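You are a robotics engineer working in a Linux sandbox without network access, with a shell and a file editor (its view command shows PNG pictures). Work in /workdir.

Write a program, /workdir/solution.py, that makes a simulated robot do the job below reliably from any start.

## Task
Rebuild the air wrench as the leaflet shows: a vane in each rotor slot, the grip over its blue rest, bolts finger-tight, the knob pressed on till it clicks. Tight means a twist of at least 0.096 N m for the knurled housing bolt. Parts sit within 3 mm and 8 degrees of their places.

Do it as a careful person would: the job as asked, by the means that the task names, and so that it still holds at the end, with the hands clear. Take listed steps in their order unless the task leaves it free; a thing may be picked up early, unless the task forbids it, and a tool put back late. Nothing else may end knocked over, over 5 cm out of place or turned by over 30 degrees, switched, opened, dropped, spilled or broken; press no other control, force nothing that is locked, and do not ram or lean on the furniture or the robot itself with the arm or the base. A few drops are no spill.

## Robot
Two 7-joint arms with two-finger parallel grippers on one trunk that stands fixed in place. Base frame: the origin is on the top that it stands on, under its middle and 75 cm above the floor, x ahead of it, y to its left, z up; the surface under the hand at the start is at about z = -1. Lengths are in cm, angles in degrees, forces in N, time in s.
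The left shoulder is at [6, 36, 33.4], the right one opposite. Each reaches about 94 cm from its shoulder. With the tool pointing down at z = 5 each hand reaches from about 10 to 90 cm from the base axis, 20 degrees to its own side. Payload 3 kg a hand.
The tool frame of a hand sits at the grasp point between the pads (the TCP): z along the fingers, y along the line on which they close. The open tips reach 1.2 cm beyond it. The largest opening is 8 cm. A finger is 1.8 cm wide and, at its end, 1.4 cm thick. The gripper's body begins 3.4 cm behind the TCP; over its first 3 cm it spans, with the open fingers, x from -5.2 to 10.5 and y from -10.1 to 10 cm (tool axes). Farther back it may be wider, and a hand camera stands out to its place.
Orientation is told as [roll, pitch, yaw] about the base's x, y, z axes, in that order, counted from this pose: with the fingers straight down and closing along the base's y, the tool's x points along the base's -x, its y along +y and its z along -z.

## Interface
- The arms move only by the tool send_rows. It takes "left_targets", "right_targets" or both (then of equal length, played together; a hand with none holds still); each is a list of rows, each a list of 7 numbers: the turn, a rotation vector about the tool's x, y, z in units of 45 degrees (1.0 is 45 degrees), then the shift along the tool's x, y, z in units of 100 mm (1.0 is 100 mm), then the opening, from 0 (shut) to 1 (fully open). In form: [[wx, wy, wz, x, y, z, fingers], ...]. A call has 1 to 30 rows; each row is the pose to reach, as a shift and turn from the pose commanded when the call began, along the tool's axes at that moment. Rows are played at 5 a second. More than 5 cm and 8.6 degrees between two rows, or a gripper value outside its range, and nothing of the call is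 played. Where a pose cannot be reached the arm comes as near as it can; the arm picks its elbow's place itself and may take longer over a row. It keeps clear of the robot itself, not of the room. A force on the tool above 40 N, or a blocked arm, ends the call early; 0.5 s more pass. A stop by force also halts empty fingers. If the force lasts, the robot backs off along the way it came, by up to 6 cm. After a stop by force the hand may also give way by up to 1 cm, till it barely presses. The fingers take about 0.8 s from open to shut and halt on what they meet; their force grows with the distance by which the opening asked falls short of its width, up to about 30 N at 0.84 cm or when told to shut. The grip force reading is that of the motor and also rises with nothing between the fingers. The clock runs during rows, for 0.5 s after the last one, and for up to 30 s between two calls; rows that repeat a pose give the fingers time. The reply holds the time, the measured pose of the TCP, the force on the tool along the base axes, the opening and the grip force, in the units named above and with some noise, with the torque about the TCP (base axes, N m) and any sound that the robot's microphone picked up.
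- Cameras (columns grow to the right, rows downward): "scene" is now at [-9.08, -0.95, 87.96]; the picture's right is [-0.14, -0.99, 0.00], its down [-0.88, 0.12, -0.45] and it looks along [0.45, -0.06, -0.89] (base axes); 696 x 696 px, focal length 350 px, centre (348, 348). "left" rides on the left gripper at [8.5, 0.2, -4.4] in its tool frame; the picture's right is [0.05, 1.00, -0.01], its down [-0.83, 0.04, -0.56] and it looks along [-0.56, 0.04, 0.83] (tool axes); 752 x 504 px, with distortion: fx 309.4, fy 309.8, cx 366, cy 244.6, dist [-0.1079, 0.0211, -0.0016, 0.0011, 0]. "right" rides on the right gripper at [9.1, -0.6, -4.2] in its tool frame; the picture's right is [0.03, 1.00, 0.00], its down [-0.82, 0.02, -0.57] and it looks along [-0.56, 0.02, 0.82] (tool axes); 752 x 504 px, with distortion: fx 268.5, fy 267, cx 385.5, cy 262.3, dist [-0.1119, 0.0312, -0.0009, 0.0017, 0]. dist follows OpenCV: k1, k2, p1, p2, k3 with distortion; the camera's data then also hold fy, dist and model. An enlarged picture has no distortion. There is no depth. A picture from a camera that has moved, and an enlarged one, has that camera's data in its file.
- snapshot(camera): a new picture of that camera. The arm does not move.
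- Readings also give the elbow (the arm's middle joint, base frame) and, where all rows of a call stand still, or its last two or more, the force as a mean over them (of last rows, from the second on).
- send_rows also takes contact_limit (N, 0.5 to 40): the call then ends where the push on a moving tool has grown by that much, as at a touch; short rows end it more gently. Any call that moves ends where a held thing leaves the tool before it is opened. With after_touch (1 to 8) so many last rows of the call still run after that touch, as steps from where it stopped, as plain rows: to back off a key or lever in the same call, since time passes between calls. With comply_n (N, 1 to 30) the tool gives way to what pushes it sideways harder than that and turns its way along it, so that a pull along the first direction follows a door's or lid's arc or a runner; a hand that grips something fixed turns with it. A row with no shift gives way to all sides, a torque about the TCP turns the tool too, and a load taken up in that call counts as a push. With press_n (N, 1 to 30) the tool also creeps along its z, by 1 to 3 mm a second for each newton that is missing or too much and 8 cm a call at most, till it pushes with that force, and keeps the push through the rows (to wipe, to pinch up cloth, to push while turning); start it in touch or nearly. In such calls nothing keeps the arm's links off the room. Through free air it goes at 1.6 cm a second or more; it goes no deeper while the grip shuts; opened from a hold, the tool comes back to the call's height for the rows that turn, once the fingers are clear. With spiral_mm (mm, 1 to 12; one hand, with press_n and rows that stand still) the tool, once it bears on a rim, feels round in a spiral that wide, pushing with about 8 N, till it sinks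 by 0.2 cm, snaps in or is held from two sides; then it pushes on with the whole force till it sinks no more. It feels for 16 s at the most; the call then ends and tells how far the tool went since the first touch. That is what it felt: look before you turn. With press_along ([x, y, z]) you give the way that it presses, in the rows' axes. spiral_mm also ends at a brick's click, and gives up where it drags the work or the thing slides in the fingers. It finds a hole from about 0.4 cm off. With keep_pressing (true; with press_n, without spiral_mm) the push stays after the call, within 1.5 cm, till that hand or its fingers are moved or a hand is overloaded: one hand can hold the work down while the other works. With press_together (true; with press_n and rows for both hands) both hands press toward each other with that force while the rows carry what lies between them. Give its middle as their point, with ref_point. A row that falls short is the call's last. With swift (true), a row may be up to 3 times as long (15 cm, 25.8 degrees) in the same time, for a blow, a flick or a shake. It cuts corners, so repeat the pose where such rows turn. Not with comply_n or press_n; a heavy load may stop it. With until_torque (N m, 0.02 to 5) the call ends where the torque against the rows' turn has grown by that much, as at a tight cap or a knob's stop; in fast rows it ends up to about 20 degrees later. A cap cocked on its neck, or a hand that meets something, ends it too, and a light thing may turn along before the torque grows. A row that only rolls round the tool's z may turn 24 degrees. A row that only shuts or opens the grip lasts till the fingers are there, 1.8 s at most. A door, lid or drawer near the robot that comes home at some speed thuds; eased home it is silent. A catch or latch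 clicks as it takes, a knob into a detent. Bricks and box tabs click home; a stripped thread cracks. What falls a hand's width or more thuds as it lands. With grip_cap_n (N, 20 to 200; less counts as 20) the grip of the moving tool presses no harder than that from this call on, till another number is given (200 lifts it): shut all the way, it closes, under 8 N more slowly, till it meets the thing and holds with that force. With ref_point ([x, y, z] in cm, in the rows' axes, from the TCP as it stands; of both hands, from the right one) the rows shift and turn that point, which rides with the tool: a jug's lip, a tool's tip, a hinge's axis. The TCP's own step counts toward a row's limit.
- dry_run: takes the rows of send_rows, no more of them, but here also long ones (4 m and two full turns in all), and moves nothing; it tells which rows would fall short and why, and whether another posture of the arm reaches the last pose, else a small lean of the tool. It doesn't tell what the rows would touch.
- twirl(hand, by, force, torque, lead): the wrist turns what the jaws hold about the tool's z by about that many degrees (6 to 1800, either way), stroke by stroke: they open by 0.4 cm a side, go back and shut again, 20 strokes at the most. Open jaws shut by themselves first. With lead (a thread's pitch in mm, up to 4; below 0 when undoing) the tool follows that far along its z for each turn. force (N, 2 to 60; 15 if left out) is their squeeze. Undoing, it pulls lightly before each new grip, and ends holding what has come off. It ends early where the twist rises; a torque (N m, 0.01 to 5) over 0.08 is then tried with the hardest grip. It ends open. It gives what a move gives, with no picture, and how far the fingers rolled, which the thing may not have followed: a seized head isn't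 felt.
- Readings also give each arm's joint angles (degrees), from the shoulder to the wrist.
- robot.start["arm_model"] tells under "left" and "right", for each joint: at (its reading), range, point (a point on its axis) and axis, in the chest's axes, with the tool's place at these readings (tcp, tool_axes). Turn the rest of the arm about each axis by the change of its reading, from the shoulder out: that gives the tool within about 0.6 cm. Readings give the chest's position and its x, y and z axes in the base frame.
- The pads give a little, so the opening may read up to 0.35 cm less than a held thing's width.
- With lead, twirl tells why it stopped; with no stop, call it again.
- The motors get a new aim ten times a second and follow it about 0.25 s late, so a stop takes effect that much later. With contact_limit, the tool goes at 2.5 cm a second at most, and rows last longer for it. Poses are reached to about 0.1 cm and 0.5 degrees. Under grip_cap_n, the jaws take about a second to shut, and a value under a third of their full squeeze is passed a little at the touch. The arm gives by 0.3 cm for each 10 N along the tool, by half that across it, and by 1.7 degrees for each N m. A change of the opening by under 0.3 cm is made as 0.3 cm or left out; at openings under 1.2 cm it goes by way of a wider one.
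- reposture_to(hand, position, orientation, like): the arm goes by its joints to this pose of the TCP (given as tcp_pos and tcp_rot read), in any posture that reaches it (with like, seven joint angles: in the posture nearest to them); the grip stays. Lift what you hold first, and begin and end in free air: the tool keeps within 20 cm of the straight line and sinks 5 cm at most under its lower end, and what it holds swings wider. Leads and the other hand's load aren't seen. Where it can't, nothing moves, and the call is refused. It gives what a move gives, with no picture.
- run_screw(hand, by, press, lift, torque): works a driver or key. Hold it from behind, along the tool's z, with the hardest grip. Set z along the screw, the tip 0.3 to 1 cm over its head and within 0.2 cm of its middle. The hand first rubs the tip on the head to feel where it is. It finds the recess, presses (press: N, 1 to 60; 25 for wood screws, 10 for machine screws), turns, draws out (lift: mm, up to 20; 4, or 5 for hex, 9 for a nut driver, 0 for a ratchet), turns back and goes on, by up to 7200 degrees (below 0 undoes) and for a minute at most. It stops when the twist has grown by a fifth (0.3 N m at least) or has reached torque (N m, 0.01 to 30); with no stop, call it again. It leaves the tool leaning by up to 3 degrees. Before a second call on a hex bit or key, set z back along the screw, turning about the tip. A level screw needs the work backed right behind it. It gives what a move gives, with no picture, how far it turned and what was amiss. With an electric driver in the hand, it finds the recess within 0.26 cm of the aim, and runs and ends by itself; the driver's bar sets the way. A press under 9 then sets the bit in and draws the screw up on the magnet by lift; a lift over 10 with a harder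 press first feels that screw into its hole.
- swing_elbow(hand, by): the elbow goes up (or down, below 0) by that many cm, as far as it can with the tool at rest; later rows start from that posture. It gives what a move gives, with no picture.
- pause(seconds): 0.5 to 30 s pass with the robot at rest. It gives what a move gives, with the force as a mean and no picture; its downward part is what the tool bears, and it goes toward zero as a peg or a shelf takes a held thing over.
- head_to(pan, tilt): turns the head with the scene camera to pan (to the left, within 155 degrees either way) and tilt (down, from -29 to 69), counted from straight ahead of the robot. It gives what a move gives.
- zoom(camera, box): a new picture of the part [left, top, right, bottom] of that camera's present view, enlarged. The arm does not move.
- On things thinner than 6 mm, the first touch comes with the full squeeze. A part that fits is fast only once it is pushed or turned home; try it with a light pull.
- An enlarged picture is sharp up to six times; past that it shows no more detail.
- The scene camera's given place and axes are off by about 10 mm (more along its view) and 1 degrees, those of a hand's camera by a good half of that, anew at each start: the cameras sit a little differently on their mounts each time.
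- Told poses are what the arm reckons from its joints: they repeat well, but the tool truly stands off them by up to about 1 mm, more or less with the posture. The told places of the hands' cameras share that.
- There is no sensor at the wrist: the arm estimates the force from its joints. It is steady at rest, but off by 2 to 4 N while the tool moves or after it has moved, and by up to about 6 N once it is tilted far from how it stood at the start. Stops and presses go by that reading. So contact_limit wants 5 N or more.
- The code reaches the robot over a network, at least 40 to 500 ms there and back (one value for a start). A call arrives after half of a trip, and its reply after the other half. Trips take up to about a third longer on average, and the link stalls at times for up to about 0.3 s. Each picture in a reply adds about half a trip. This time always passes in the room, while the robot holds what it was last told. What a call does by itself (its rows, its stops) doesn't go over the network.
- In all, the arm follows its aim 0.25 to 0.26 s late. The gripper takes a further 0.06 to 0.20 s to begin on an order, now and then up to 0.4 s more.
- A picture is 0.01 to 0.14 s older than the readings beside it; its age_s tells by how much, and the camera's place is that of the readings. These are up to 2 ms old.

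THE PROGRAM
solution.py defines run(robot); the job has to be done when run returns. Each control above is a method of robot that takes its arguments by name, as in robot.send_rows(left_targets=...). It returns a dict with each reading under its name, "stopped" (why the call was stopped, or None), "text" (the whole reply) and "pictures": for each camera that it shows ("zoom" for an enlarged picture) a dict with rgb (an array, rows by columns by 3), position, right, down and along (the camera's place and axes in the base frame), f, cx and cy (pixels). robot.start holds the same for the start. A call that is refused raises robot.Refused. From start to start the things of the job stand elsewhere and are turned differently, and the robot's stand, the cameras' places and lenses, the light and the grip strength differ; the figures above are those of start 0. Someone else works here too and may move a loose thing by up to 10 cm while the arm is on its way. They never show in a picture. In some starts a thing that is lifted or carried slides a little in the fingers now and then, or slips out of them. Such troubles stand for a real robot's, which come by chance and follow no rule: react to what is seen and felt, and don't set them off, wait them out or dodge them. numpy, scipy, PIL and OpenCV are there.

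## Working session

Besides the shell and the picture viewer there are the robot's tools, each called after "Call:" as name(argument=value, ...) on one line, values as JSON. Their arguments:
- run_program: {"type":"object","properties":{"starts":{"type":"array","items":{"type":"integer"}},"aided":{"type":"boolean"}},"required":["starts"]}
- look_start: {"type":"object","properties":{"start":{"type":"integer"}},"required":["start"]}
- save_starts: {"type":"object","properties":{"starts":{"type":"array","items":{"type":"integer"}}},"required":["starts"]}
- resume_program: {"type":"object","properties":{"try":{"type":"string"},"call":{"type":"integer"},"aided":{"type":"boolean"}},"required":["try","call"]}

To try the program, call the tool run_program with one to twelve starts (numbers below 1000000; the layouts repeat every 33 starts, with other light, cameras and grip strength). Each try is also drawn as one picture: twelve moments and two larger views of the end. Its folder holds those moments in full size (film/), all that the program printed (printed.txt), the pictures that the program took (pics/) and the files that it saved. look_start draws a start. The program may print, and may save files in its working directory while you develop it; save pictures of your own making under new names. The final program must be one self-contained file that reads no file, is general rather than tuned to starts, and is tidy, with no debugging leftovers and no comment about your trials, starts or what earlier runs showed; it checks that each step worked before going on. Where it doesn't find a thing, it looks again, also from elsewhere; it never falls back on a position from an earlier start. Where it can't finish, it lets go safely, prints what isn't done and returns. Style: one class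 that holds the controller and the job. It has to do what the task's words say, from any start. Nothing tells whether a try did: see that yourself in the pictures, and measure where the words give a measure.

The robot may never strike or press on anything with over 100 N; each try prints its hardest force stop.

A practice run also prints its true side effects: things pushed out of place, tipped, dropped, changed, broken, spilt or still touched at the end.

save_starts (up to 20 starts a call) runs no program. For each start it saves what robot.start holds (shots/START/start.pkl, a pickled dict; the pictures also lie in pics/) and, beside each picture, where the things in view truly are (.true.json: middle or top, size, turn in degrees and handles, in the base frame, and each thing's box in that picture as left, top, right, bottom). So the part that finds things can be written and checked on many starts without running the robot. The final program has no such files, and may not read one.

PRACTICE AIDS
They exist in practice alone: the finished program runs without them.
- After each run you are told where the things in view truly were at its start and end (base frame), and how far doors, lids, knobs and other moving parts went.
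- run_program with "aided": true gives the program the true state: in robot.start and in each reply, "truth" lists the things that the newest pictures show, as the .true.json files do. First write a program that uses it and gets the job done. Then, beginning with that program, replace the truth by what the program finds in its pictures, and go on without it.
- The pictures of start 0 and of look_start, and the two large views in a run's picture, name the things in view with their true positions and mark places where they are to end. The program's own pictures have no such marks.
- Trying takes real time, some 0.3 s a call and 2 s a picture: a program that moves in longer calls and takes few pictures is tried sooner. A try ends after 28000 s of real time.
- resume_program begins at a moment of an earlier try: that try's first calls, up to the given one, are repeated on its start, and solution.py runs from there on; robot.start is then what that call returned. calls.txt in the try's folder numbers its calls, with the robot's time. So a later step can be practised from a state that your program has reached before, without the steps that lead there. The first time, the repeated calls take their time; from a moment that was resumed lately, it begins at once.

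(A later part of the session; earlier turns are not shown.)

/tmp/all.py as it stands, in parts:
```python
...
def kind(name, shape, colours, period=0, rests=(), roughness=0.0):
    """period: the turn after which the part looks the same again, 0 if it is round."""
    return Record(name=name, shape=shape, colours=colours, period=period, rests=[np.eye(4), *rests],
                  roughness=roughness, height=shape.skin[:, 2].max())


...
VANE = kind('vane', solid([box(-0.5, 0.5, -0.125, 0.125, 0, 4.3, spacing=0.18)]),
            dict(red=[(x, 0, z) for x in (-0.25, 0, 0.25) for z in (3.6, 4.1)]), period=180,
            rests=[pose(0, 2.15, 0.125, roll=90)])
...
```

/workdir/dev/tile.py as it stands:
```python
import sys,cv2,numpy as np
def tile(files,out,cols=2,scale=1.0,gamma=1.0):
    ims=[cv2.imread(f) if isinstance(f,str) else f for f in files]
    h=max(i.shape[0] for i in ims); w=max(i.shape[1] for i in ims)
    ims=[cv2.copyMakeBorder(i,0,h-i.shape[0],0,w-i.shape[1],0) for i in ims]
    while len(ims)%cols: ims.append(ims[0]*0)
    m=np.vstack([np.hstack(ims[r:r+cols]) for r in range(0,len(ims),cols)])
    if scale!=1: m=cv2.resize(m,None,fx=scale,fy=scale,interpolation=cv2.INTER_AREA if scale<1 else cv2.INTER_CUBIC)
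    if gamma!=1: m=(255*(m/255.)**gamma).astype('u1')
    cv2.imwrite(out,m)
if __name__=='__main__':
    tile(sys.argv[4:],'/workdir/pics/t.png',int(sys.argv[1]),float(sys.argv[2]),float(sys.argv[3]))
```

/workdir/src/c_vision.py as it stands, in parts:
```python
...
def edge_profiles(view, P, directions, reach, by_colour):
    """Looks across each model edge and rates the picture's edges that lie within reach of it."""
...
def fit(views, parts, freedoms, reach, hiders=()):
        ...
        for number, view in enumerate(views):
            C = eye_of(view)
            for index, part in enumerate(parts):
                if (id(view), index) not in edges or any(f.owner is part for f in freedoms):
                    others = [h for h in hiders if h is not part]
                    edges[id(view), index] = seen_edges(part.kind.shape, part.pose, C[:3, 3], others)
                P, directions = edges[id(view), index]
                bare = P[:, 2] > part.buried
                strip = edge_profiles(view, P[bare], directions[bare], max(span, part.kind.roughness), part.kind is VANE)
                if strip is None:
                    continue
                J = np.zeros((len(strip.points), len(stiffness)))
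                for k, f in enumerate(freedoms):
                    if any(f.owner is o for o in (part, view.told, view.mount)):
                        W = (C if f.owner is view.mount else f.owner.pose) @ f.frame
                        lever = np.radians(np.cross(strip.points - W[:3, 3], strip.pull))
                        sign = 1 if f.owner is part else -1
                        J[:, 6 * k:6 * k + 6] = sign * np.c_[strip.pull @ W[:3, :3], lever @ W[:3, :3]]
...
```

```bash
cd /workdir; cat src/d_robot.py
```

```text
# ---------------------------------------------------------------- the robot at work

ORDER = [BEARING, PIN, FRONT, ROTOR, CYLINDER, *[VANE] * 6, REAR, BEARING, HOUSING, COVER, *[BOLT] * 3, KNOB]
TOUCH = 7
GIVE, OUTWARD_GIVE = 0.04, 0.011


class Mechanic:
    def __init__(self, robot):
        self.robot = robot
        self.reading = robot.start
        self.head = Record(name='scene', lens=robot.start['pictures']['scene'], mount=Record(pose=np.eye(4)))
        self.hands = []
        for name, side in (('right', -1), ('left', 1)):
            hand = Record(name=name, side=side, shoulder=np.array([6, 36 * side, 33.4]), gap=8.0, load=None, post=None,
                          lens=robot.start['pictures'][name], mount=Record(pose=np.eye(4)))
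            hand.aim = self.measured(hand)
            hand.bracket = inv(hand.aim) @ camera_pose(hand.lens)
            self.hands.append(hand)
        self.bench = -0.5
        self.leaflet = self.nose = self.wood = None
        self.spare, self.placed = [], []

    # ------------------------------------------------------------ moving

    def other(self, hand):
        return self.hands[hand is self.hands[0]]

    def measured(self, hand):
        roll, pitch, yaw = self.reading[hand.name + '_tcp_rot']
        return pose(*self.reading[hand.name + '_tcp_pos'], yaw, pitch, roll)

    def rows(self, hand, poses):
        steps = inv(hand.aim) @ np.array(poses)
        rows = np.c_[turn_of(steps) * TOOL_AXES / 45, steps[:, :3, 3] * TOOL_AXES / 10, [hand.gap / 8] * len(steps)]
        return {hand.name + '_targets': rows.tolist()}

    def send(self, hand, poses, **options):
        self.reading = self.robot.send_rows(**self.rows(hand, poses), **options)
        hand.aim = self.measured(hand) if self.reading['stopped'] else poses[-1]
        hand.post = None

    def move(self, hand, *goals, pace=4.0, gap=None, **options):
        """Goes through the goals in straight lines, `pace` cm a row. Tells whether it went unstopped."""
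        hand.gap = hand.gap if gap is None else min(gap, 8.0)
        poses, at = [], hand.aim
        for goal in goals:
            step = inv(at) @ goal
            count = int(max(norm(step[:3, 3]) / pace, norm(turn_of(step)) / min(8, 4 * pace))) + 1
            poses += [between(at, goal, (k + 1) / count) for k in range(count)]
            at = goal
        poses.append(at)
        for chunk in np.array_split(poses, len(poses) // 21 + 1):
            self.send(hand, chunk, **options)
            now = self.measured(hand)
            lag = inv(hand.aim) @ now
            if self.reading['stopped'] or norm(lag[:3, 3]) > 0.8 or norm(turn_of(lag)) > 3:
                hand.aim = now
                return False
        hand.aim = between(hand.aim, now, 0.5 if norm(lag[:3, 3]) < 0.2 else 1)
        return True

    def steady(self, hand, goal, tip):
        """Brings the hand to the goal so that a point that it carries is exactly in place.

        The arm leaves out very small steps, so it is sent a little away and back.
        """
        self.move(hand, goal, pace=1)
        for allowed in np.linspace(0.025, 0.06, 8):
            now = self.measured(hand)
            if norm((apply(now @ inv(goal), tip) - tip)[:2]) < allowed and norm(turn_of(now @ inv(goal))) < 14 * allowed:
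                break
            self.move(hand, pose(0.2, 0.2, 0.3) @ goal @ pose(yaw=0.8, pitch=0.8, roll=0.8), goal)

    def push(self, hand, goal, force, step=0.2):
        """Feels its way down to the goal with that force at most, and tells how far above it that ends.

        The arm is springy, so its lag tells the force. Under load it also gives outward, which the aim makes up for.
        """
        start, inward = hand.aim, unit(hand.shoulder[:2] - goal[:2, 3])
        depth, sunk, gone = start[2, 3] - goal[2, 3], 0.0, 0.0
        while gone < depth - 0.06 and sunk - gone < force * GIVE:
            load = max(sunk - gone - 0.04, 0) / GIVE
            sunk += np.clip(min(depth - gone, (force - load) * GIVE + 0.2), 0.1, step)
            aim = pose(*inward * load * OUTWARD_GIVE) @ between(start, goal, min(gone + step, depth) / depth)
            aim[2, 3] = start[2, 3] - sunk
            self.send(hand, [aim, aim])
            gone = start[2, 3] - self.measured(hand)[2, 3]
            if self.reading['stopped']:
                return depth - gone
        if sunk - gone > 0.12:
            self.send(hand, [between(start, goal, gone / depth)] * 2)
        return depth - gone

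    def relief(self, without=None):
        """The heights of all that stands on the bench, widened by each of the margins."""
        heights = np.full(MAP_SIZE, self.bench + (11 if self.wood is None else 0), np.float32)
        x, y = np.indices(MAP_SIZE) * MAP_CELL + MAP_CORNER[:, None, None]
        heights[(x > 73) | (np.hypot(np.maximum(x - 6, 0), abs(y) - 36) < 8) | ((x < 6) & (abs(y) < 5.5))] = WALL
        heights[(x < 16) & (abs(abs(y) - 36) < 10) & (heights < 0.2)] = 0.2
        if self.leaflet is not None:
            foot, other_foot = self.leaflet[:2]
            along = unit(other_foot - foot)
            side = (x - foot[0]) * along[0] + (y - foot[1]) * along[1]
            back = (x - foot[0]) * along[1] - (y - foot[1]) * along[0]
            under = (side > 0) & (side < norm(other_foot - foot)) & (back > 0)
            heights[under] = np.maximum(heights[under], self.bench + np.minimum(2.8 * back[under], 30))
        if self.wood is not None:
            stamp(heights, self.wood)
        for part in [self.nose, *self.spare, *self.placed]:
            if part is not None and part is not without:
                stamp(heights, apply(part.pose, part.kind.shape.skin))
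        heights = cv2.morphologyEx(heights, cv2.MORPH_CLOSE, np.ones((3, 3)))
        return [grow(heights, margin / MAP_CELL) for margin in MARGINS]

    def routes(self, hand, start, goal, relief, load=None):
        """Lists of waypoints that go up, over or round all that is in the way, and down; the best first."""
        ends = []
        for H in (start, goal):
            x, y = H[:2, 3] - hand.shoulder[:2]
            easy_yaw = wrist_state(hand, H)[1]
            ends.append([np.hypot(x, y), np.degrees(np.arctan2(y, x)), easy_yaw + wrap(yaw_of(H) - easy_yaw),
                         *turn_of(H @ pose(yaw=-yaw_of(H)))])
        bulk = [finger_points(hand.gap), finger_points(2), PALM_POINTS]
        if load:
            bulk.append(apply(load.pose, load.part.kind.shape.skin))
        bulk, share = thinned(np.vstack(bulk), 1.1), np.linspace(0, 1, 41)
        things = np.where(relief[-1] < WALL, relief[-1], self.bench)
        radius, bearing = np.linspace(*ends, len(share)).T[:2]
        round_base = hand.shoulder[:2] + np.transpose(polar(radius, bearing))
        stride = 4 if norm(goal[:2, 3] - start[:2, 3]) + abs(ends[1][2] - ends[0][2]) / 5 > 40 else 8
        routes = []
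        for turning in (share, 2 * share, 2 * share - 1, 3 * share - 1):
            arc = np.array([twist((0, 0, 0), lean) @ pose(yaw=yaw) for _, _, yaw, *lean
                            in ends[0] + np.outer(np.clip(turning, 0, 1), np.subtract(ends[1], ends[0]))])
            for bulge in ((0, 0), (10, 0), (20, 0), (-10, 0), (0, -8 * hand.side), (0, 8 * hand.side)):
                arc[:, :2, 3], arc[:, 2, 3] = round_base + np.outer(np.sin(np.pi * share), bulge), 0
                walled = shortfall(relief[-1], arc, bulk) > WALL / 2
                needed = shortfall(things, arc, bulk) + (1.2 if load else 2.5)
                needed[[0, -1]] = np.maximum(needed[[0, -1]], (start[2, 3], goal[2, 3]))
                needed = maximum_filter1d(needed, 2 * stride - 1)
                arc[:, 2, 3] = np.minimum(np.maximum.accumulate(needed), np.maximum.accumulate(needed[::-1])[::-1])
                cost = (norm(np.diff(arc[:, :3, 3], axis=0), axis=1).sum() / 10 + arc[:, 2, 3].mean() / 5 + 3 * walled.sum()
                        + np.minimum(strain(hand, arc), 60).mean() + abs(turning - share).max() / 3)
                routes.append((cost, [*arc[::stride].copy(), goal]))
        return [waypoints for _, waypoints in sorted(routes, key=lambda route: route[0])]

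    def in_reach(self, hand, poses):
        return 'every row is in reach' in self.robot.dry_run(**self.rows(hand, poses))['text']

    def travel(self, hand, goal, gap=None):
        """Takes a hand to a goal, if there is a way that the arm can follow. Tells whether it got there."""
        load = hand.load
        for waypoints in self.routes(hand, hand.aim, goal, self.relief(load and load.part), load)[:3]:
            if self.in_reach(hand, waypoints):
                return self.move(hand, waypoints[0], *waypoints[:-1], *waypoints[-2:], gap=gap, pace=3.5 if load else 4.5)
        return False

    def park(self, hand):
        """Takes a hand out of the way of the other one and of the scene camera."""
        if hand.post != 'parked':
            goal = pose(50, 52 * hand.side, 40)
            if not self.travel(hand, goal, gap=None if hand.load else 8):
                self.move(hand, raised(hand.aim, max(0, 30 - hand.aim[2, 3])))
                self.reading = self.robot.reposture_to(hand=hand.name, position=goal[:3, 3].tolist(), orientation=[0, 0, 0],
                                                       like=[-20 * hand.side, -10, 0, 120, 0, 65, -20 * hand.side])
                hand.aim = self.measured(hand)
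            hand.post = 'parked'

    # ------------------------------------------------------------ looking

    def enlarged(self, camera, corners, longest_f=np.inf):
        picture = self.robot.zoom(camera=camera.name, box=[int(c) for c in corners])['pictures']['zoom']
        scale = min(1.0, longest_f / picture['f'])
        rgb = cv2.resize(picture['rgb'], None, fx=scale, fy=scale, interpolation=cv2.INTER_AREA)
        centre = scale * picture['cx'] - 0.5, scale * picture['cy'] - 0.5
        return make_view(rgb, scale * picture['f'], centre, camera_pose(picture), camera.mount)

    def photo(self, hand, points):
        """An enlarged picture from a hand's camera that takes in the points."""
        lens = hand.lens
        q = apply(inv(self.measured(hand) @ hand.bracket @ hand.mount.pose), points)
        rays = np.clip(q[:, :2] / np.maximum(q[:, 2:], 0.5), -1.2, 1.2)
        r2 = (rays ** 2).sum(1, keepdims=True)
        k1, k2 = lens.get('dist', (0, 0))[:2]
        uv = lens['f'] * rays * (1 + k1 * r2 + k2 * r2 ** 2) + (lens['cx'], lens['cy'])
        full = np.array(lens['rgb'].shape[1::-1])
        uv = np.clip(uv, 0, full)
        size = full * np.clip(1.1 * (np.ptp(uv, axis=0) / full).max(), 1 / 6, 0.8)
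        corner = np.clip((uv.min(0) + uv.max(0) - size) / 2, 0, full - size)
        return self.enlarged(hand, [*corner, *corner + size], 55 * q[:, 2].mean())

    def overview(self):
        """A sharp picture of the whole bench from the scene camera."""
        for hand in self.hands:
            self.park(hand)
        lens = self.head.lens
        f, centre, size = lens['f'], np.array([lens['cx'], lens['cy']] * 2), len(lens['rgb'])
        return stitch([self.enlarged(self.head, np.clip(centre + f * np.array([u - 0.22, v - 0.22, u + 0.22, v + 0.22]), 0, size))
                       for v in (-0.13, 0.19) for u in (-0.57, -0.19, 0.19, 0.57)])

    def viewpoint(self, hand, point, yaw, slope, distance, tilt=None):
        """The pose from which a hand's camera looks down at a point, along that yaw and slope."""
        H = pose(yaw=yaw, pitch=slope - 56 if tilt is None else tilt)
        H[:3, 3] = point - distance * pose(yaw=yaw, pitch=slope)[:3, 0] - H[:3, :3] @ hand.bracket[:3, 3]
        return H

    def go_to_first(self, hand, poses):
        """Takes an empty hand to the first of the poses that is free and in reach."""
        relief = self.relief()
        return any(np.isfinite(strain(hand, H)) and hand_shortfalls(relief, H, 8)[-1] < 0 and self.travel(hand, H, gap=8)
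                   for H in poses)

    def watch(self, hand):
        """Posts a hand beside the wrench, to show from the side what the other one does."""
        if hand.post != 'watching':
            centre = apply(self.nose.pose, (0, 0, 5))
            posts = [self.viewpoint(hand, centre, -yaw * hand.side, 19, distance, tilt=-24)
                     for yaw in (110, 100, 120, 90, 130, 80) for distance in (42, 50, 58)]
            if not self.go_to_first(hand, posts):
                raise RuntimeError('there is no place to watch the work from')
            hand.post = 'watching'

    def calibrate(self, hand):
        """Finds how a camera truly sits on its hand, by looking at the nose from several sides."""
        nose, views, sightings = self.nose, [], []
        easy_yaw = wrist_state(hand, nose.pose)[1]
        rim = np.vstack([ring(4.5, 0), ring(4.5, -1)])
        for yaw, slope, distance in ((0, 56, 30), (-100, 56, 19), (-55, 82, 22), (0, 36, 22), (55, 82, 27), (105, 56, 19),
                                     (70, 40, 26), (-30, 70, 19), (-70, 42, 26)):
            if len(views) == 6:
                break
            if not self.go_to_first(hand, [self.viewpoint(hand, nose.pose[:3, 3], easy_yaw + yaw + turn, slope, distance)
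                                           for turn in (0, 20, -20)]):
                continue
            around = apply(nose.pose, rim * (1.25 if views else 2.2))
            view = self.photo(hand, around)
            turns = [nose.pose @ pose(yaw=a) for a in (-3, 0, 3)]
            found = search([view], [patch(view, around)], NOSE, turns, 0.15, 2, play=1.5)
            if found:
                fit([view], found[:1], [loose(found[0], 1, 2)], 0.3)
            if found and found[0].support > 0.35:
                views.append(view)
                sightings.append(found[0].pose)
                nose.pose = pose(*np.mean(sightings, 0)[:3, 3], yaw_of(sightings[0]))
        if len(views) < 4:
            raise RuntimeError('the nose could not be seen well enough')
        pixels = [project(view, apply(T, rim)) for view, T in zip(views, sightings)]
        rough = nose.pose

        def misses(x):
            hand.mount.pose, nose.pose = twist(x[:3], x[3:6]), rough @ pose(*x[6:])
            return np.concatenate([project(view, apply(nose.pose, rim)) - uv for view, uv in zip(views, pixels)]).ravel()
        misses(least_squares(misses, np.zeros(10), loss='soft_l1', f_scale=2).x)
        fit(views, [nose], [loose(hand.mount, 0.5, 1), loose(nose, 0.5, (0, 0, 1)),
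                            *(loose(view.told, 0.02, 0.02) for view in views)], 0.15)
        self.bench = nose.pose[2, 3] - NOSE_HEIGHT

    def open_bench(self, view):
        """The part of a picture in which loose parts may lie."""
        z = [self.bench]
        mask = patch(view, lattice((0, 71), (-59, 59), (self.bench, self.bench + 7)))
        for x, ys in ((16.3, (25.7, 47)), (16.3, (-47, -25.7)), (5, (-5.5, 5.5)), (9.8, (-3.3, 3.3))):
            mask &= ~patch(view, lattice((-5, x), ys, z))
        if self.leaflet is not None:
            mask &= ~patch(view, self.leaflet)
        for part in [self.nose, *self.placed] if self.nose else []:
            mask &= ~outline(view, part)
        return mask

    def get_to_know_the_bench(self):
        self.reading = self.robot.head_to(pan=0, tilt=64)
        for hand in self.hands:
            self.move(hand, raised(hand.aim, max(0, 36 - hand.aim[2, 3])))
        view = self.overview()
        self.leaflet = find_leaflet(view, self.bench)
        found = search([view], [self.open_bench(view)], NOSE, all_turns(NOSE, NOSE.rests, self.bench), 0.15, 9)
        if not found or found[0].score < 0.25:
            raise RuntimeError('the nose was not found')
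        self.nose = found[0]
        in_picture = self.nose.pose
        for hand in self.hands:
            self.calibrate(hand)
            self.park(hand)
        eye = view.told.pose
        self.head.mount.pose = inv(eye) @ pose(*self.nose.pose[:3, 3], yaw_of(self.nose.pose) - yaw_of(in_picture)) \
            @ pose(*-in_picture[:3, 3]) @ eye
        fit([view], [self.nose, make_part(BASE_PLATES, np.eye(4))], [loose(self.head.mount, 1.5, 1.5)], 1.5)
        self.leaflet = find_leaflet(view, self.bench)
        self.take_stock(view)

    def missing(self):
        wanted = ORDER[len(self.placed):]
        for part in self.spare:
            del wanted[[k is part.kind for k in wanted].index(True)]
        return wanted

    def take_stock(self, view):
        """Finds all parts that are still to go in: the big ones from above, the thin ones from near by."""
        mask = self.open_bench(view)
        self.spare = [part for part in self.spare if part.kind in THIN]
        self.spare += find_parts([view], [mask], [k for k in self.missing() if k not in THIN], self.bench)
        if self.wood is None:
            for part in self.spare:
                mask &= ~outline(view, part)
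            self.wood = find_wood(view, mask, self.bench)
            tops = self.wood[self.wood[:, 2] > self.bench + 2.5][::10]
            x, y, _ = apply(inv(self.nose.pose), tops).T
            for holder, kinds, room in (((x < 6) & (y < -6), [VANE], lattice((-3.5, 3.5), (-1.5, 1.5), (2.5, 5.5))),
                                 ((x > 12) & (y < -6), [BOLT, PIN], lattice((-2, 7), (-3, 3), (3, 10.5)))):
                frame = pose(*np.median(tops[holder], 0)[:2], self.bench, yaw_of(self.nose.pose))
                self.scan([apply(frame, room + (along, 0, 0)) for along in (-7, 0, 7)], kinds, yaw_of(frame))

    def scan(self, rooms, kinds, holder_yaw=None):
        """Looks for the missing parts from two sides with the hands' cameras. Each room is a set of corner points."""
        spot = np.mean(rooms, (0, 1))
        posts = [(hand, self.viewpoint(hand, spot, yaw, slope, 25))
                 for hand in self.hands for yaw in range(10, 360, 20) for slope in (56, 42)]
        views, yaws = [], []
        for hand, H in sorted(posts, key=lambda post: strain(*post) + self.trespass(*post)):
            if len(views) < 2 and all(50 < abs(wrap(yaw_of(H) - yaw)) < 130 for yaw in yaws):
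                self.park(self.other(hand))
                if self.go_to_first(hand, [H]):
                    views.append(stitch([self.photo(hand, room) for room in rooms], 1200))
                    yaws.append(yaw_of(H))
        masks = [cv2.erode((view.rgb.max(2) > 0).astype(np.uint8), np.ones((9, 9))) > 0 for view in views]
        for view, mask in zip(views, masks):
            for part in [self.nose, *self.placed, *self.spare]:
                mask &= ~outline(view, part)
        if views:
            self.spare += find_parts(views, masks, [k for k in self.missing() if k in kinds], self.bench, holder_yaw)

    def trespass(self, hand, H):
        """Grows as a hand goes past the wrench into the other arm's room."""
        return np.maximum((self.nose.pose[1, 3] - H[..., 1, 3]) * hand.side, 0) / 20
```

```bash
cd /workdir; cat src/e_job.py; cat dev/hooks.py dev/build.py dev/lib.py dev/lg
```

```text
    # ------------------------------------------------------------ planning

    def way_in(self, kind):
        """The poses through which the next part has to come down: from where it meets its first guide to its seat."""
        there = {part.kind.name: part.pose for part in self.placed}
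        count = sum(part.kind is kind for part in self.placed)
        nose = self.nose.pose

        def over(T, point, height, yaw=0):
            return pose(*apply(T, point)[:2], nose[2, 3] + height, yaw_of(T) + yaw)

        def keyed(axis, height, to_pin):
            """Turned so that its hole meets the pin, and drawn by that share from the axis toward it."""
            x, y, _ = apply(there['pin'], (0, 0, height + 1.1)) - axis
            return pose(*axis[:2], nose[2, 3] + height, np.degrees(np.arctan2(y, x))) @ pose(to_pin * (np.hypot(x, y) - PIN_AT[0]))

        if kind is FRONT:
            return [keyed(nose[:3, 3], height, to_pin) for height, to_pin in ((5.5, 1), (0.5, 0), (-0.3, 0))]
        if kind is CYLINDER:
            axis = apply(there['rotor'], (0, 0, 6.45)) + 0.05 * nose[:3, 0]
            return [keyed(axis, 5.5, 1), keyed(axis, 4.85, 0), keyed(nose[:3, 3], 0.5, 0)]
        if kind is REAR:
            axis = apply(there['rotor'], (0, 0, 7.5))
            return [keyed(axis, 6.45, 0), keyed(axis, 5.6, 0.5), keyed(axis, 4.9, 0.3)]
        if kind is VANE:
            slot = there['rotor'] @ pose(yaw=60 * count)
            out = (0.862 + 2.27 + apply(inv(slot) @ there['cylinder'], (-0.22, 0, 4.4))[0]) / 2
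            return [over(slot, (out, 0, 6.45), 4.9), over(slot, (out, 0, 4.3), 0.5)]
        if kind is HOUSING:
            return [pose(*there['rear plate'][:2, 3], nose[2, 3] + z, yaw_of(nose)) for z in (5.8, 4.5)] + [raised(nose, 0.8), nose]
        if kind is BOLT:
            return [over(T, (*BOLTS_AT[count], 0), z) for T, z in ((there['cover'], 7.2), (nose, 1), (nose, -0.3))]
        T, point, heights, yaw = {
            'pin': (nose, (*PIN_AT, 0), (-0.3, -1.1), 0),
            'bearing': (there.get('rear plate', nose), (0, 0, 0), (6.5, 5.7) if count else (-0.3, -1.1), 0),
            'rotor': (nose, (0, 0, 0), (3.4, -1.6), 30),
            'cover': (there.get('housing'), (0, 0, 6.6), (6.7, 6.6), 0),
            'knob': (there.get('cover'), (0, 0, 2.6), (9.2, 8.2), 0)}[kind.name]
        return [over(T, point, height, yaw) for height in heights]

    def awkwardness(self, poses, relief, gap, drop):
        """What each pose of a hand costs, for each arm, and by how much it has to stay higher."""
        costs = np.array([np.max([strain(hand, raised(poses, z)) for z in (0, 7, 14)], 0) + self.trespass(hand, poses)
                          for hand in self.hands])
        costs[:, (lean_of(poses) > 57) | (abs(poses[:, 2, 1]) > 0.3)] = np.inf
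        lifts = np.zeros(len(poses))
        for k in np.array_split(np.flatnonzero(np.isfinite(costs).any(0)), 8):
            tight, near, wide = np.maximum(hand_shortfalls(relief, poses[k], gap), 0)
            lifts[k] = tight
            costs[:, k] += (np.where(tight > drop, np.inf, 3 * tight / (drop + 0.1))
                            + 2.5 * np.minimum(3 * (near - tight), 1) + 0.8 * np.minimum(3 * (wide - tight), 1))
        return costs, lifts

    def options(self, part, goal, drop):
        """Ways to take a part from where it is to a goal, the easiest first."""
        kind, relief, options = part.kind, self.relief(without=part), []
        spins = np.array([pose(yaw=a) for a in range(0, 360, (kind.period or 10) if lean_of(goal) < 45 else 360)])
        outward = goal[:2, 3] - self.nose.pose[:2, 3]
        ways = holds(part)
        for g in kind.grips:
            G = np.array([way.pose for way in ways if way.grip is g])
            pick_costs = self.awkwardness(part.pose @ G, relief, g.opening, 0)[0] + g.cost
            if kind in (FRONT, REAR, CYLINDER):
                pick_costs += 0.6 * (1 + G[:, 0, 0])
            usable = np.isfinite(pick_costs).any(0)
            if not usable.any():
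                continue
            G, pick_costs = G[usable], pick_costs[:, usable]
            puts, index = np.unique((goal @ spins @ G[:, None]).reshape(-1, 16).round(4) + 0, axis=0, return_inverse=True)
            puts, index = puts.reshape(-1, 4, 4), index.reshape(len(G), -1)
            put_costs, lifts = self.awkwardness(puts, relief, g.opening, drop)
            in_line = np.array([puts[:, :2, 0] @ polar(1, -110 * hand.side) for hand in self.hands]) ** 4
            put_costs += in_line * (2.5 if kind in THIN else 0.5)
            if 1 < norm(outward) < 4:
                put_costs += 0.4 * (1 + puts[:, :2, 0] @ unit(outward))
            costs = pick_costs[:, :, None] + put_costs[:, index]
            options += [Record(cost=costs[h, i, s], hand=self.hands[h], grip=g, hold=G[i], spin=spins[s],
                               pick=part.pose @ G[i], put=puts[index[i, s]], lift=lifts[index[i, s]])
                        for h, i, s in np.argwhere(np.isfinite(costs))]
        return sorted(options, key=lambda option: option.cost), relief

    def plan(self, part, path, drop):
        """The easiest of those ways that the arm can truly follow."""
        options, relief = self.options(part, path[-1], drop)
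        entry = path[0][2, 3] - path[-1][2, 3]
        for _ in range(40):
            if not options:
                break
            way = options[0]
            hand, other = way.hand, self.other(way.hand)
            if other.post != 'parked':
                if self.trespass(hand, way.pick) > 0.2 or norm(way.pick[:2, 3] - other.shoulder[:2]) < 30:
                    self.park(other)
                else:
                    self.watch(other)
            there = [*self.routes(hand, hand.aim, standoff(way.pick), relief)[0], way.pick]
            put = raised(way.put, way.lift)
            onward = [*self.routes(hand, way.pick, raised(put, entry + 2), relief, Record(part=part, pose=inv(way.hold)))[0], put]
            end = 'pick' if not self.in_reach(hand, there) else 'put' if not self.in_reach(hand, there + onward) else None
            if end is None:
                return way
            options = [o for o in options
                       if o.hand is not hand or abs(getattr(o, end) - getattr(way, end))[:3, :3].max() > 0.3]
        return None

    # ------------------------------------------------------------ handling

    def hand_parts(self, hand):
        H, gap = self.measured(hand), self.reading[hand.name + '_finger_gap']
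        return [make_part(PALM, H), *(make_part(FINGER, H @ pose(yaw=a) @ pose(y=gap / 2)) for a in (0, 180))]

    def look_closely(self, way, part):
        """Measures a part on the bench from two sides, and ends over it. Tells whether it is there."""
        hand, kind, over = way.hand, part.kind, standoff(way.pick)
        bare = apply(part.pose, kind.shape.edges[:, :3])
        around = (thinned(bare[bare[:, 2] > part.buried], 0.5)[:, None] + ring(1.2, 0)).reshape(-1, 3)
        pivot = pose(*middle(part))
        aside = [pivot @ pose(z=z, yaw=a) @ inv(pivot) @ over for z in (1, 6) for a in (40, -40)]
        views = [self.photo(hand, around)] if self.go_to_first(hand, sorted(aside, key=lambda H: strain(hand, H) + H[2, 3])) else []
        if not self.travel(hand, over, gap=way.grip.opening + 0.6):
            raise LookupError(f'the arm did not get to the {kind.name}')
        views.append(self.photo(hand, around))
        poses = [part.pose @ pose(yaw=a) for a in ((-8, 0, 8) if kind.period else (0,))]
        if lean_of(part.pose) > 45 and kind in (ROTOR, KNOB):
            poses += [T @ pose(z=kind.height, pitch=180) for T in poses]
        found = search(views, [patch(view, around) for view in views], kind, poses, 0.08, 4, part.buried, 0.3)
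        found = [p for p in found if p.support > 0.25 and norm(middle(p) - middle(part)) < 1.6]
        if found:
            part.pose, part.support = found[0].pose, found[0].support
        return bool(found)

    def pick_up(self, part, path, drop):
        """Takes a part in a way that can end at the goal. Returns the way, or None if there is none."""
        for _ in range(3):
            way = self.plan(part, path, drop)
            if way is None:
                return None
            hand, g = way.hand, way.grip
            if not self.look_closely(way, part):
                raise LookupError(f'the {part.kind.name} is not where it was')
            grasp = part.pose @ way.hold
            change = inv(way.pick) @ grasp
            relief = self.relief(without=part)
            if norm(change[:3, 3]) < 0.8 and norm(turn_of(change)) < 8 and hand_shortfalls(relief, grasp, g.opening)[0] < 0.1:
                break
        else:
            raise LookupError(f'the {part.kind.name} cannot be made out')
        roomy = hand_shortfalls(relief, grasp, g.opening + 0.6)[1] < 0
        self.move(hand, raised(grasp, 3), gap=g.opening + 0.6 * roomy, pace=2)
        if not self.move(hand, grasp, pace=0.5, contact_limit=TOUCH):
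            raise LookupError(f'the fingers met something beside the {part.kind.name}')
        if part.kind.height < 1 or part.kind is ROTOR:
            self.steady(hand, grasp, grasp[:3, 3])
        self.move(hand, hand.aim, gap=0)
        held = inv(self.measured(hand)) @ part.pose
        hand.load = Record(part=part, pose=pose(y=-apply(held, g.at)[1]) @ held, grip=g)
        self.check_grip(hand)
        self.move(hand, raised(hand.aim, 1), raised(hand.aim, 4), pace=1)
        self.check_grip(hand)
        return way

    def check_grip(self, hand):
        gap, width = self.reading[hand.name + '_finger_gap'], hand.load.grip.width
        if not max(0.1, width - 0.5) < gap < width + 0.3:
            raise LookupError(f'the {hand.load.part.kind.name} is not in the fingers')

    def landmarks(self):
        """What can still be seen of the wrench."""
        names = [part.kind.name for part in self.placed]
        first = names.index('housing') if 'housing' in names else 0
        hidden = [VANE, PIN] if 'rear plate' in names else []
        return [self.nose] + [part for k, part in enumerate(self.placed)
                              if k >= first and part.kind not in hidden and (k or 'front plate' not in names)]

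    def look_at_work(self, hand, part):
        """Pictures of a part at the wrench from both hands, each trued on the wrench itself."""
        marks = self.landmarks()
        hiders = [*marks, part, *self.hand_parts(hand)]
        points = np.vstack([apply(p.pose, p.kind.shape.edges[::5, :3]) for p in (*marks, part)])
        views = [self.photo(h, points) for h in (hand, self.other(hand))]
        H = views[0].told.pose @ inv(hand.bracket)
        fit(views, marks, [*(loose(view.told, 0.08, 0.05) for view in views),
                           *(loose(p, (0.02, 0.02, 0), (0.3, 0.3, 1)) for p in marks[1:])], 0.25, hiders)
        return views, hiders, H

    def measure_load(self, hand):
        """Finds how the part lies in the hand, and tells by how much that differs from what was thought."""
        self.check_grip(hand)
        load, part = hand.load, hand.load.part
        part.pose, part.buried = self.measured(hand) @ load.pose, -np.inf
        views, hiders, H = self.look_at_work(hand, part)
        pinch = H @ pose(*apply(load.pose, load.grip.at))
        starts = [pinch @ pose(x, 0, z, pitch=turn) @ inv(pinch) @ part.pose for x, z, turn in SLIDES]
        best_fit(views, part, starts, loose(part, (0.3, 0.1, 0.3), (2, 4, 2), pinch), hiders)
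        corners = part.kind.shape.edges[:, :3] * (part.kind.period > 0, part.kind.period > 0, 1)
        before, load.pose = load.pose, inv(H) @ part.pose
        return norm(apply(before, corners) - apply(load.pose, corners), axis=1).max()

    def insert(self, way):
        """Lines the part up over its guide, lowers it by touch and lets it go."""
        hand, part = way.hand, way.hand.load.part
        kind = part.kind

        def hand_at(stage, height=0.0):
            return raised(self.way_in(kind)[stage], height) @ way.spin @ inv(hand.load.pose)

        def level(goal):
            return raised(hand.aim, goal[2, 3] - hand.aim[2, 3])

        if not self.travel(hand, hand_at(0, 2)):
            raise LookupError(f'the arm did not get to the wrench with the {kind.name}')
        self.watch(self.other(hand))
        for attempt in range(4):
            self.measure_load(hand)
            for _ in range(4):
                over = hand_at(0, 0.4)
                self.steady(hand, over, apply(over @ hand.load.pose, (*PIN_AT, 0) if kind in (FRONT, CYLINDER) else (0, 0, 0)))
                if self.measure_load(hand) < 0.08:
                    break
            end = hand_at(-1, way.lift)
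            entered = max(hand_at(0, -0.4), end, key=lambda H: H[2, 3])
            left = self.push(hand, level(entered), 10 if kind is PIN else 4, 0.15)
            if left < 0.25 and entered is not end and self.measure_load(hand) < 0.25:
                end = hand_at(-1, way.lift)
                for goal in [hand_at(stage) for stage in range(1, len(self.way_in(kind)) - 1)] + [end]:
                    if end[2, 3] <= goal[2, 3] and self.push(hand, goal, 25 if kind is PIN else 7, 0.3) > 0.2:
                        break
            self.check_grip(hand)
            if self.measured(hand)[2, 3] - end[2, 3] < (1 if kind in (BOLT, KNOB) else 0.3):
                return self.let_go(hand, way.grip.opening)
            self.move(hand, level(hand_at(0, 1)), pace=0.5)
        raise RuntimeError(f'the {kind.name} does not go in')

    def let_go(self, hand, opening):
        part = hand.load.part
        part.pose = self.measured(hand) @ hand.load.pose
        self.move(hand, hand.aim, gap=opening)
        hand.load = None
        self.move(hand, raised(hand.aim, 2), pace=1)
        self.move(hand, raised(hand.aim, 4), gap=opening + 2)

    def press(self, hand, point, force):
        """Presses on a point with the tips of the shut fingers, and tells at what height they came to rest."""
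        over = pose(*point, yaw_of(hand.aim)) @ pose(z=1.2 + 0.5)
        self.move(hand, raised(over, 2), gap=0)
        self.move(hand, over)
        height = point[2] - 1.5 + self.push(hand, raised(over, -2), force, 0.25)
        self.move(hand, raised(over, 4), gap=5)
        return height

    def measure_seated(self, hand, part, seat):
        """Looks at a part that was let go, and tells how it lies against its seat."""
        released = part.pose
        part.pose = seat
        views, hiders, _ = self.look_at_work(hand, part)
        starts = [raised(seat, height) for height in np.arange(0, max(released[2, 3] - seat[2, 3], 0) + 0.6, 0.4)]
        best_fit(views, part, starts, loose(part, (0.03, 0.03, 0.2), 0.7) if part.kind is PIN else loose(part, 0.2, 3), hiders)
        return inv(seat) @ part.pose

    def install(self, kind):
        path = self.way_in(kind)
        parts = sorted((p for p in self.spare if p.kind is kind), key=lambda p: norm(middle(p) - path[0][:3, 3]))
        for part in parts:
            way = self.pick_up(part, path, kind.drop)
            if way:
                break
        else:
            raise RuntimeError(f'no way to take the {kind.name}')
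        self.insert(way)
        if kind in (BEARING, PIN, KNOB):
            self.press(way.hand, apply(part.pose, (0, 0, kind.height)), 25)
        self.measure_seated(way.hand, part, self.way_in(kind)[-1])
        self.spare = [p for p in self.spare if p is not part]
        self.placed.append(part)

    def work(self):
        if self.nose is None:
            self.get_to_know_the_bench()
        for kind in ORDER[len(self.placed):]:
            self.install(kind)


# ================= development hooks
import pickle as _pk, time as _time, traceback as _tb, base64 as _b64, zlib as _zl
_LOG = []; _ST = Record(n=0, m=None, t0=_time.time(), truth={}, depth=0)
def log(*a):
    m = _ST.m
    with open('log.txt', 'a') as f: f.write(f"[{_ST.n} {m.reading.get('clock', 0) if m else 0:.0f}s] " + ' '.join(str(x) for x in a) + '\n')
def fm(T, n=2):
    return '(' + ','.join(f'{x:.{n}f}' for x in T[:3, 3]) + f'|y{yaw_of(T):.1f} l{lean_of(T):.1f})'
def fd(T):
    return '(' + ','.join(f'{x:.2f}' for x in T[:3, 3]) + '|' + ','.join(f'{x:.1f}' for x in turn_of(T)) + ')'
class _Robot:
    def __init__(s, r): s.r = r; s.start = r.start; s.Refused = r.Refused
    def __getattr__(s, name):
        def call(**k):
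            try: out = getattr(s.r, name)(**k)
            except s.r.Refused as e: log('REFUSED', name, e); raise
            _ST.n += 1
            opts = {a: b for a, b in k.items() if 'targets' not in a}
            h = k.get('hand') or ('left' if 'left_targets' in k else 'right')
            if name == 'dry_run':
                if 'every row is in' not in out['text']: log('  dry', h, out['text'][:200].replace('\n', ' '))
            elif name != 'zoom':
                extra = {a: b for a, b in out.items() if not a.startswith(('left_', 'right_', 'chest', 'head', 'text', 'pictures', 'clock', 'truth', 'stopped')) and 'joints allow' not in a and 'times' not in a}
                if out['stopped'] or extra or name not in ('send_rows', 'pause', 'head_to') or set(opts) - {'contact_limit', 'pan', 'tilt', 'seconds'}:
                    log('  ', name, h, opts, out.get(h + '_tcp_pos'), 'F', out.get(h + '_ft_force'), 'gap', out.get(h + '_finger_gap'), str(out['stopped'])[:110], str(extra)[:400] if extra else '')
            for t in out.get('truth') or []: _ST.truth[t['name'], tuple(t['centre'])] = t
            return out
        return call
def _draw(view, parts, hiders=()):
    im = (255 * (view.rgb[..., ::-1] / 255.) ** .75).astype('u1').copy()
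    for k, part in enumerate(parts):
        P, _ = seen_edges(part.kind.shape, part.pose, eye_of(view)[:3, 3], [h for h in hiders if h is not part]); P = P[P[:, 2] > part.buried]
        for p in project(view, P):
            if abs(p).max() < 1e4: cv2.circle(im, tuple(int(c) for c in np.round(p * 16)), 14, (0, 255, 0) if k == len(parts) - 1 else (255, 0, 255), -1, cv2.LINE_AA, 4)
    return im
def _save(name, views, parts, hiders=()):
    cv2.imwrite(f'o{_ST.n:04d}_{name.replace(" ", "")}.jpg', np.hstack([cv2.copyMakeBorder(_draw(v, parts, hiders), 0, max(len(w.rgb) for w in views) - len(v.rgb), 0, 0, 0) for v in views]), [cv2.IMWRITE_JPEG_QUALITY, 88])
def _pp(p): return dict(kind=p.kind.name, pose=p.pose, buried=p.buried, rest={k: v for k, v in vars(p).items() if k not in ('kind', 'pose', 'buried')})
def _vv(v): return dict(png=cv2.imencode('.png', v.rgb)[1], f=v.f, centre=v.centre, told=v.told.pose, mount=v.mount.pose)
def _wrap(owner, name, before=None, after=None):
    g = globals()
    old = getattr(owner, name, None) if owner else g.get(name)
    if old is None: return
    def new(*a, **k):
        b = before(*a, **k) if before else None
        r = old(*a, **k)
        if after: after(r, b, *a, **k)
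        return r
    setattr(owner, name, new) if owner else g.__setitem__(name, new)
def _parts_after(r, b, views, masks, wanted, bench, fallen=None):
    log('find_parts', len(wanted), fallen, ' '.join(f'{p.kind.name[:3]}{fm(p.pose, 1)}{p.score:.2f}' for p in r)); _save('find', views, r)
    _pk.dump(([_vv(v) for v in views], [np.packbits(m) for m in masks], [k.name for k in wanted], bench, fallen), open(f'f{_ST.n:04d}.pkl', 'wb'))
_wrap(None, 'find_parts', after=_parts_after)
_wrap(Mechanic, 'calibrate', after=lambda r, b, s, h: log('calibrated', h.name, fd(h.mount.pose), 'nose', fm(s.nose.pose, 3), round(s.nose.support, 2)))
_wrap(Mechanic, '__init__', after=lambda r, b, s, robot: setattr(_ST, 'm', s))
def _dump(m): _pk.dump(_state(m), open(f's{len(m.placed):02d}_{m.reading["clock"]:.1f}.pkl', 'wb'))
_wrap(Mechanic, 'install', before=lambda s, k: (log('=====', k.name, len(s.placed), 'wall', round(_time.time() - _ST.t0)), _dump(s)))
_wrap(Mechanic, 'plan', after=lambda w, b, s, p, g, d: log('plan', p.kind.name, fm(p.pose), *((w.hand.name, f'cost {w.cost:.1f} w{w.grip.width} pick', fm(w.pick, 1), 'put', fm(w.put, 1), f'lift {w.lift:.2f}') if w else ['NONE'])))
_wrap(Mechanic, 'photo', after=lambda v, b, s, h, p: setattr(_ST, 'views', [*getattr(_ST, 'views', []), v][-2:]))
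_wrap(Mechanic, 'look_closely', before=lambda s, h, p: p.pose, after=lambda r, b, s, h, p: (log('close', r, fm(p.pose), 'chg', fd(inv(b) @ p.pose), f'sup {p.support:.2f}'), _save('close' + p.kind.name, _ST.views, [p]), _pk.dump(([_vv(v) for v in _ST.views], _pp(p), b), open(f'c{_ST.n:04d}.pkl', 'wb'))))
def _work_after(r, b, s, h, p):
    _ST.work = r; _ST.shift = [round(norm((inv(t) @ v.told.pose)[:3, 3]), 2) for v, t in zip(r[0], _ST.tolds[-2:])]
    _pk.dump(dict(views=[dict(_vv(v), raw=t) for v, t in zip(r[0], _ST.tolds[-2:])], hiders=[_pp(x) for x in r[1]], H=r[2]), open(f'w{_ST.n:04d}.pkl', 'wb'))
_ST.tolds = []
_wrap(Mechanic, 'enlarged', after=lambda v, *a: _ST.tolds.append(v.told.pose))
_wrap(Mechanic, 'look_at_work', after=_work_after)
_wrap(Mechanic, 'measure_load', before=lambda s, h: h.load.pose, after=lambda r, b, s, h: (log(f'load chg {r:.2f}', turn_of(h.load.pose @ inv(b)).round(1), f'sup {h.load.part.support:.2f} nose {s.nose.support:.2f}', *_ST.shift), _save('load' + h.load.part.kind.name, _ST.work[0], [*s.landmarks(), h.load.part], _ST.work[1])))
_wrap(Mechanic, 'measure_seated', after=lambda r, b, s, h, p, seat: (log('SEATED', p.kind.name, fd(inv(seat) @ p.pose), 'in nose', fm(inv(s.nose.pose) @ p.pose), f'sup {p.support:.2f}'), _save('seat' + p.kind.name, _ST.work[0], [*s.landmarks(), p], _ST.work[1])))
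_wrap(Mechanic, 'let_go', before=lambda s, h, *a: log('let go at', fm(inv(s.nose.pose) @ s.measured(h) @ h.load.pose), 'F', s.reading[h.name + '_ft_force']))
_ST.trace = []
_wrap(Mechanic, 'send', after=lambda r, b, s, h, poses, **k: _ST.trace.append((h.aim, s.measured(h), s.reading[h.name + '_ft_force'])))
def _push_after(r, b, s, h, goal, force, *a):
    off = h.load.pose if h.load else pose(z=-1.2)
    log(f'  push {force}N left {r:.2f}:', ' '.join('%.2f/%.0f' % ((inv(s.nose.pose) @ m @ off)[2, 3], (m[2, 3] - a[2, 3]) / GIVE) for k, (a, m, f) in enumerate(_ST.trace) if k in (0, len(_ST.trace) - 1) or m[2, 3] - a[2, 3] > 2.5 * GIVE), 'xy', (inv(s.nose.pose) @ s.measured(h) @ off)[:2, 3].round(2), 'F', np.round(max((f for a, m, f in _ST.trace), key=norm, default=0)))
_wrap(Mechanic, 'push', before=lambda *a: _ST.trace.clear(), after=_push_after)
#MORE
def _state(m):
    return dict(bench=m.bench, leaflet=m.leaflet, wood=m.wood.astype('f2'), nose=_pp(m.nose), spare=[_pp(p) for p in m.spare], placed=[_pp(p) for p in m.placed], n=_ST.n,
                cams=[{k: ({a: (b.shape if a == 'rgb' else b) for a, b in v.items()} if k == 'lens' else v) for k, v in vars(h).items()} for h in (*m.hands, m.head)])
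def _restore(robot, blob):
    d = _pk.loads(_zl.decompress(_b64.b64decode(blob))); m = Mechanic.__new__(Mechanic); m.robot = robot; _ST.m = m
    K = {k.name: k for k in (*ORDER, NOSE)}
    mk = lambda p: Record(kind=K[p['kind']], pose=p['pose'], buried=p['buried'], **p['rest'])
    m.bench, m.leaflet, m.wood, m.nose = d['bench'], d['leaflet'], d['wood'].astype(float), mk(d['nose'])
    m.spare, m.placed = [mk(p) for p in d['spare']], [mk(p) for p in d['placed']]
    cams = [Record(**c) for c in d['cams']]
    for c in cams: c.lens['rgb'] = np.zeros(c.lens['rgb'], 'u1')
    m.hands, m.head = cams[:2], cams[2]; _ST.n = d['n']; m.reading = {}; m.reading = robot.pause(seconds=0.5)
    return m
"""build.py [test file|-] [state pkl] ; build.py final"""
import sys,glob,zlib,base64
s=''.join(open(f).read() for f in sorted(glob.glob('/workdir/src/*_*.py')))
if sys.argv[1:2]!=['final']:
    s+=open('/workdir/dev/hooks.py').read()
    blob=base64.b64encode(zlib.compress(open(sys.argv[2],'rb').read())) if len(sys.argv)>2 else None
    s+=f'_BLOB={blob!r}\n'+(open(sys.argv[1]).read() if sys.argv[1:] and sys.argv[1]!='-' else 'def _test(m): m.work()\n')
    s+='''
def run(robot):
    robot = _Robot(robot)
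    try: _test(_restore(robot, _BLOB) if _BLOB else Mechanic(robot))
    except Exception: log(_tb.format_exc()); print('EXC')
    log('END wall', round(_time.time() - _ST.t0), 'cpu', round(_time.process_time()))
'''
compile(s,'s','exec'); open('/workdir/solution.py','w').write(s); print(len(s.splitlines()),'lines')
import glob,pickle,json,time,sys
_src=''.join(open(f).read() for f in sorted(glob.glob('/workdir/src/[a-y]_*.py'))); open('/tmp/all.py','w').write(_src); exec(compile(_src,'/tmp/all.py','exec'))
from tile import tile
def load(name,mount=None):
    d=pickle.load(open(name+'.pkl','rb')); p=d['pic']; rgb=cv2.imread(name+'.png')[...,::-1].copy()
    return make_view(rgb,p['f'],(p['cx']-.5,p['cy']-.5),camera_pose(p),mount or Record(pose=np.eye(4)))
def truth(i):
    out=[]
    for f in sorted(glob.glob(f'/workdir/shots/{i}/pics/*.true.json')):
        d=json.load(open(f))
        for t in (d if isinstance(d,list) else d.get('things',d)):
            if not any(t['centre']==o['centre'] for o in out): out.append(t)
    return out
def survey(i):
    v=stitch([load(f'/workdir/runs/007_start{i}/t{j}{k}') for j in range(2) for k in range(4)])
    h,w=v.rgb.shape[:2]; v.grey=np.median(v.rgb[h//4:h*3//4,w//4:w*3//4].reshape(-1,3),0); return v
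def draw(view,parts,hiders=(),im=None,col=(0,255,0),label=False):
    if im is None: im=(255*(view.rgb[...,::-1]/255.)**.75).astype('u1').copy()
    for part in parts:
        P,_=seen_edges(part.kind.shape,part.pose,eye_of(view)[:3,3],[h for h in hiders if h is not part]); P=P[P[:,2]>part.buried]
        for p in project(view,P):
            if abs(p).max()<1e4: cv2.circle(im,tuple(int(c) for c in np.round(p*16)),12,col,-1,cv2.LINE_AA,4)
        if label: cv2.putText(im,f'{part.kind.name[:3]}{part.score:.2f}',tuple(int(c) for c in project(view,part.pose[:3,3])),0,.5,(0,255,255),1,cv2.LINE_AA)
    return im
def zooms(run): return sorted(glob.glob(f'/workdir/runs/{run}/pics/*_zoom.png'),key=lambda f:int(f.split('/')[-1].split('_')[0]))
def pic(f,mount=None):
    p=json.load(open(f[:-4]+'.json')); rgb=cv2.imread(f)[...,::-1].copy()
    return make_view(rgb,p['f'],(p['cx']-.5,p['cy']-.5),camera_pose(p),mount or Record(pose=np.eye(4)))
def unv(d): return make_view(cv2.imdecode(d['png'],1),d['f'],d['centre'],d['told'],Record(pose=d['mount']))
KINDS={k.name:k for k in (*ORDER,NOSE,FINGER,PALM)}
def fm(T, n=2): return '(' + ','.join(f'{x:.{n}f}' for x in T[:3, 3]) + f'|y{yaw_of(T):.1f} l{lean_of(T):.1f})'
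def fd(T): return '(' + ','.join(f'{x:.2f}' for x in T[:3, 3]) + '|' + ','.join(f'{x:.1f}' for x in turn_of(T)) + ')'
def unp(p): return Record(kind=KINDS[p['kind']],pose=p['pose'],buried=p['buried'],**p['rest'])
def work(f,raw=False):
    d=pickle.load(open(f,'rb')); vs=[unv(v) for v in d['views']]; hs=[unp(p) for p in d['hiders']]
    if raw:
        for v,w in zip(vs,d['views']): v.told.pose=w['raw']
    return vs,hs,d['H']
def found(f):
    vs,ms,wanted,bench,fallen=pickle.load(open(f,'rb')); vs=[unv(v) for v in vs]
    return vs,[np.unpackbits(m)[:v.rgb[...,0].size].reshape(v.rgb.shape[:2])>0 for m,v in zip(ms,vs)],[KINDS[k] for k in wanted],bench,fallen

def shrink(v,P,n=55):
    k=min(1,n*apply(inv(eye_of(v)),P)[2]/v.f); w=make_view(cv2.resize(v.rgb,None,fx=k,fy=k,interpolation=cv2.INTER_AREA),v.f*k,(v.centre+.5)*k-.5,v.told.pose,v.mount); return w
#!/bin/bash
# lg run [width] : condensed log
grep -v "  dry \|calibrated\|^  File\|^    \|Traceback" /workdir/runs/$1/log.txt | cut -c1-${2:-230}
```

```bash
cd /workdir; python3 - <<'E'
import re
p='src/c_vision.py'; s=open(p).read()
s=s.replace("strip = edge_profiles(view, P[bare], directions[bare], max(span, part.kind.roughness), part.kind is VANE)","strip = edge_profiles(view, P[bare], directions[bare], max(span, part.kind.roughness),\n                                      by_colour=part.kind is VANE and span > 0.11)")
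open(p,'w').write(s)
E
cd dev; python3 build.py - ../runs/016_start3/s05_508.9.pkl; ls ../runs | tail -8
```

```text
1464 lines
014_start7
015_start0
015_start3
015_start4
016_start0
016_start3
016_start4
017_start3
```

Call:
resume_program(try="016_start3", call=346)

```text
start 3: the program ran to its end; ended at 538 s after 20 calls; force stops 0; side effects: wrench vane is still touched; picture: runs/018_start3/film.png
truly, at the start (base frame, cm): motor bearing middle [29.0, 23.2, -0.4], turned -46.0 degrees; brass front plate middle [28.6, 36.6, -0.4], turned 57.0 degrees; slotted rotor middle [27.6, -1.1, 3.3], turned -30.0 degrees; dark motor cylinder middle [41.3, 24.5, 1.4], turned 147.0 degrees; silver rear plate middle [46.2, -14.3, 0.0], turned 74.0 degrees; motor bearing middle [10.2, 15.5, -0.4], turned -30.0 degrees; teal wrench housing middle [31.7, -24.3, 2.0], turned 93.0 degrees; black back cover middle [44.7, 8.9, 0.5], turned 72.0 degrees; knurled housing bolt middle [22.2, -17.4, 4.1], turned -93.0 degrees; knurled housing bolt middle [22.0, -21.4, 4.1], turned -93.0 degrees; knurled housing bolt middle [21.8, -25.4, 4.1], turned -93.0 degrees; red power knob middle [42.1, 53.9, 0.0], turned -165.0 degrees; leaflet middle [61.9, 16.2, 12.1], turned -88.0 degrees
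truly, at the end (base frame, cm): dowel pin middle [34.0, 3.3, 7.5], turned -128.0 degrees; brass front plate middle [34.2, 5.7, 5.4], turned -93.0 degrees; slotted rotor middle [34.2, 5.7, 7.7], turned -31.0 degrees; dark motor cylinder middle [34.1, 5.7, 8.0], turned -92.0 degrees; rotor vane middle [22.9, 22.0, 2.0], turned -3.0 degrees; rotor vane middle [22.7, 18.5, 2.0], turned -3.0 degrees; rotor vane middle [22.6, 15.0, 2.0], turned -3.0 degrees; rotor vane middle [22.4, 11.5, 2.0], turned -3.0 degrees; rotor vane middle [22.2, 8.0, 2.0], turned -3.0 degrees; rotor vane middle [22.1, 4.4, 5.9], turned -2.0 degrees; silver rear plate middle [46.2, -14.3, 0.0], turned 74.0 degrees; motor bearing middle [10.2, 15.5, -0.4], turned -30.0 degrees; teal wrench housing middle [31.7, -24.3, 2.0], turned 93.0 degrees; black back cover middle [44.7, 8.9, 0.5], turned 72.0 degrees; knurled housing bolt middle [22.0, -21.4, 4.1], turned -93.0 degrees; knurled housing bolt middle [21.8, -25.4, 4.1], turned -93.0 degrees
EXC
```

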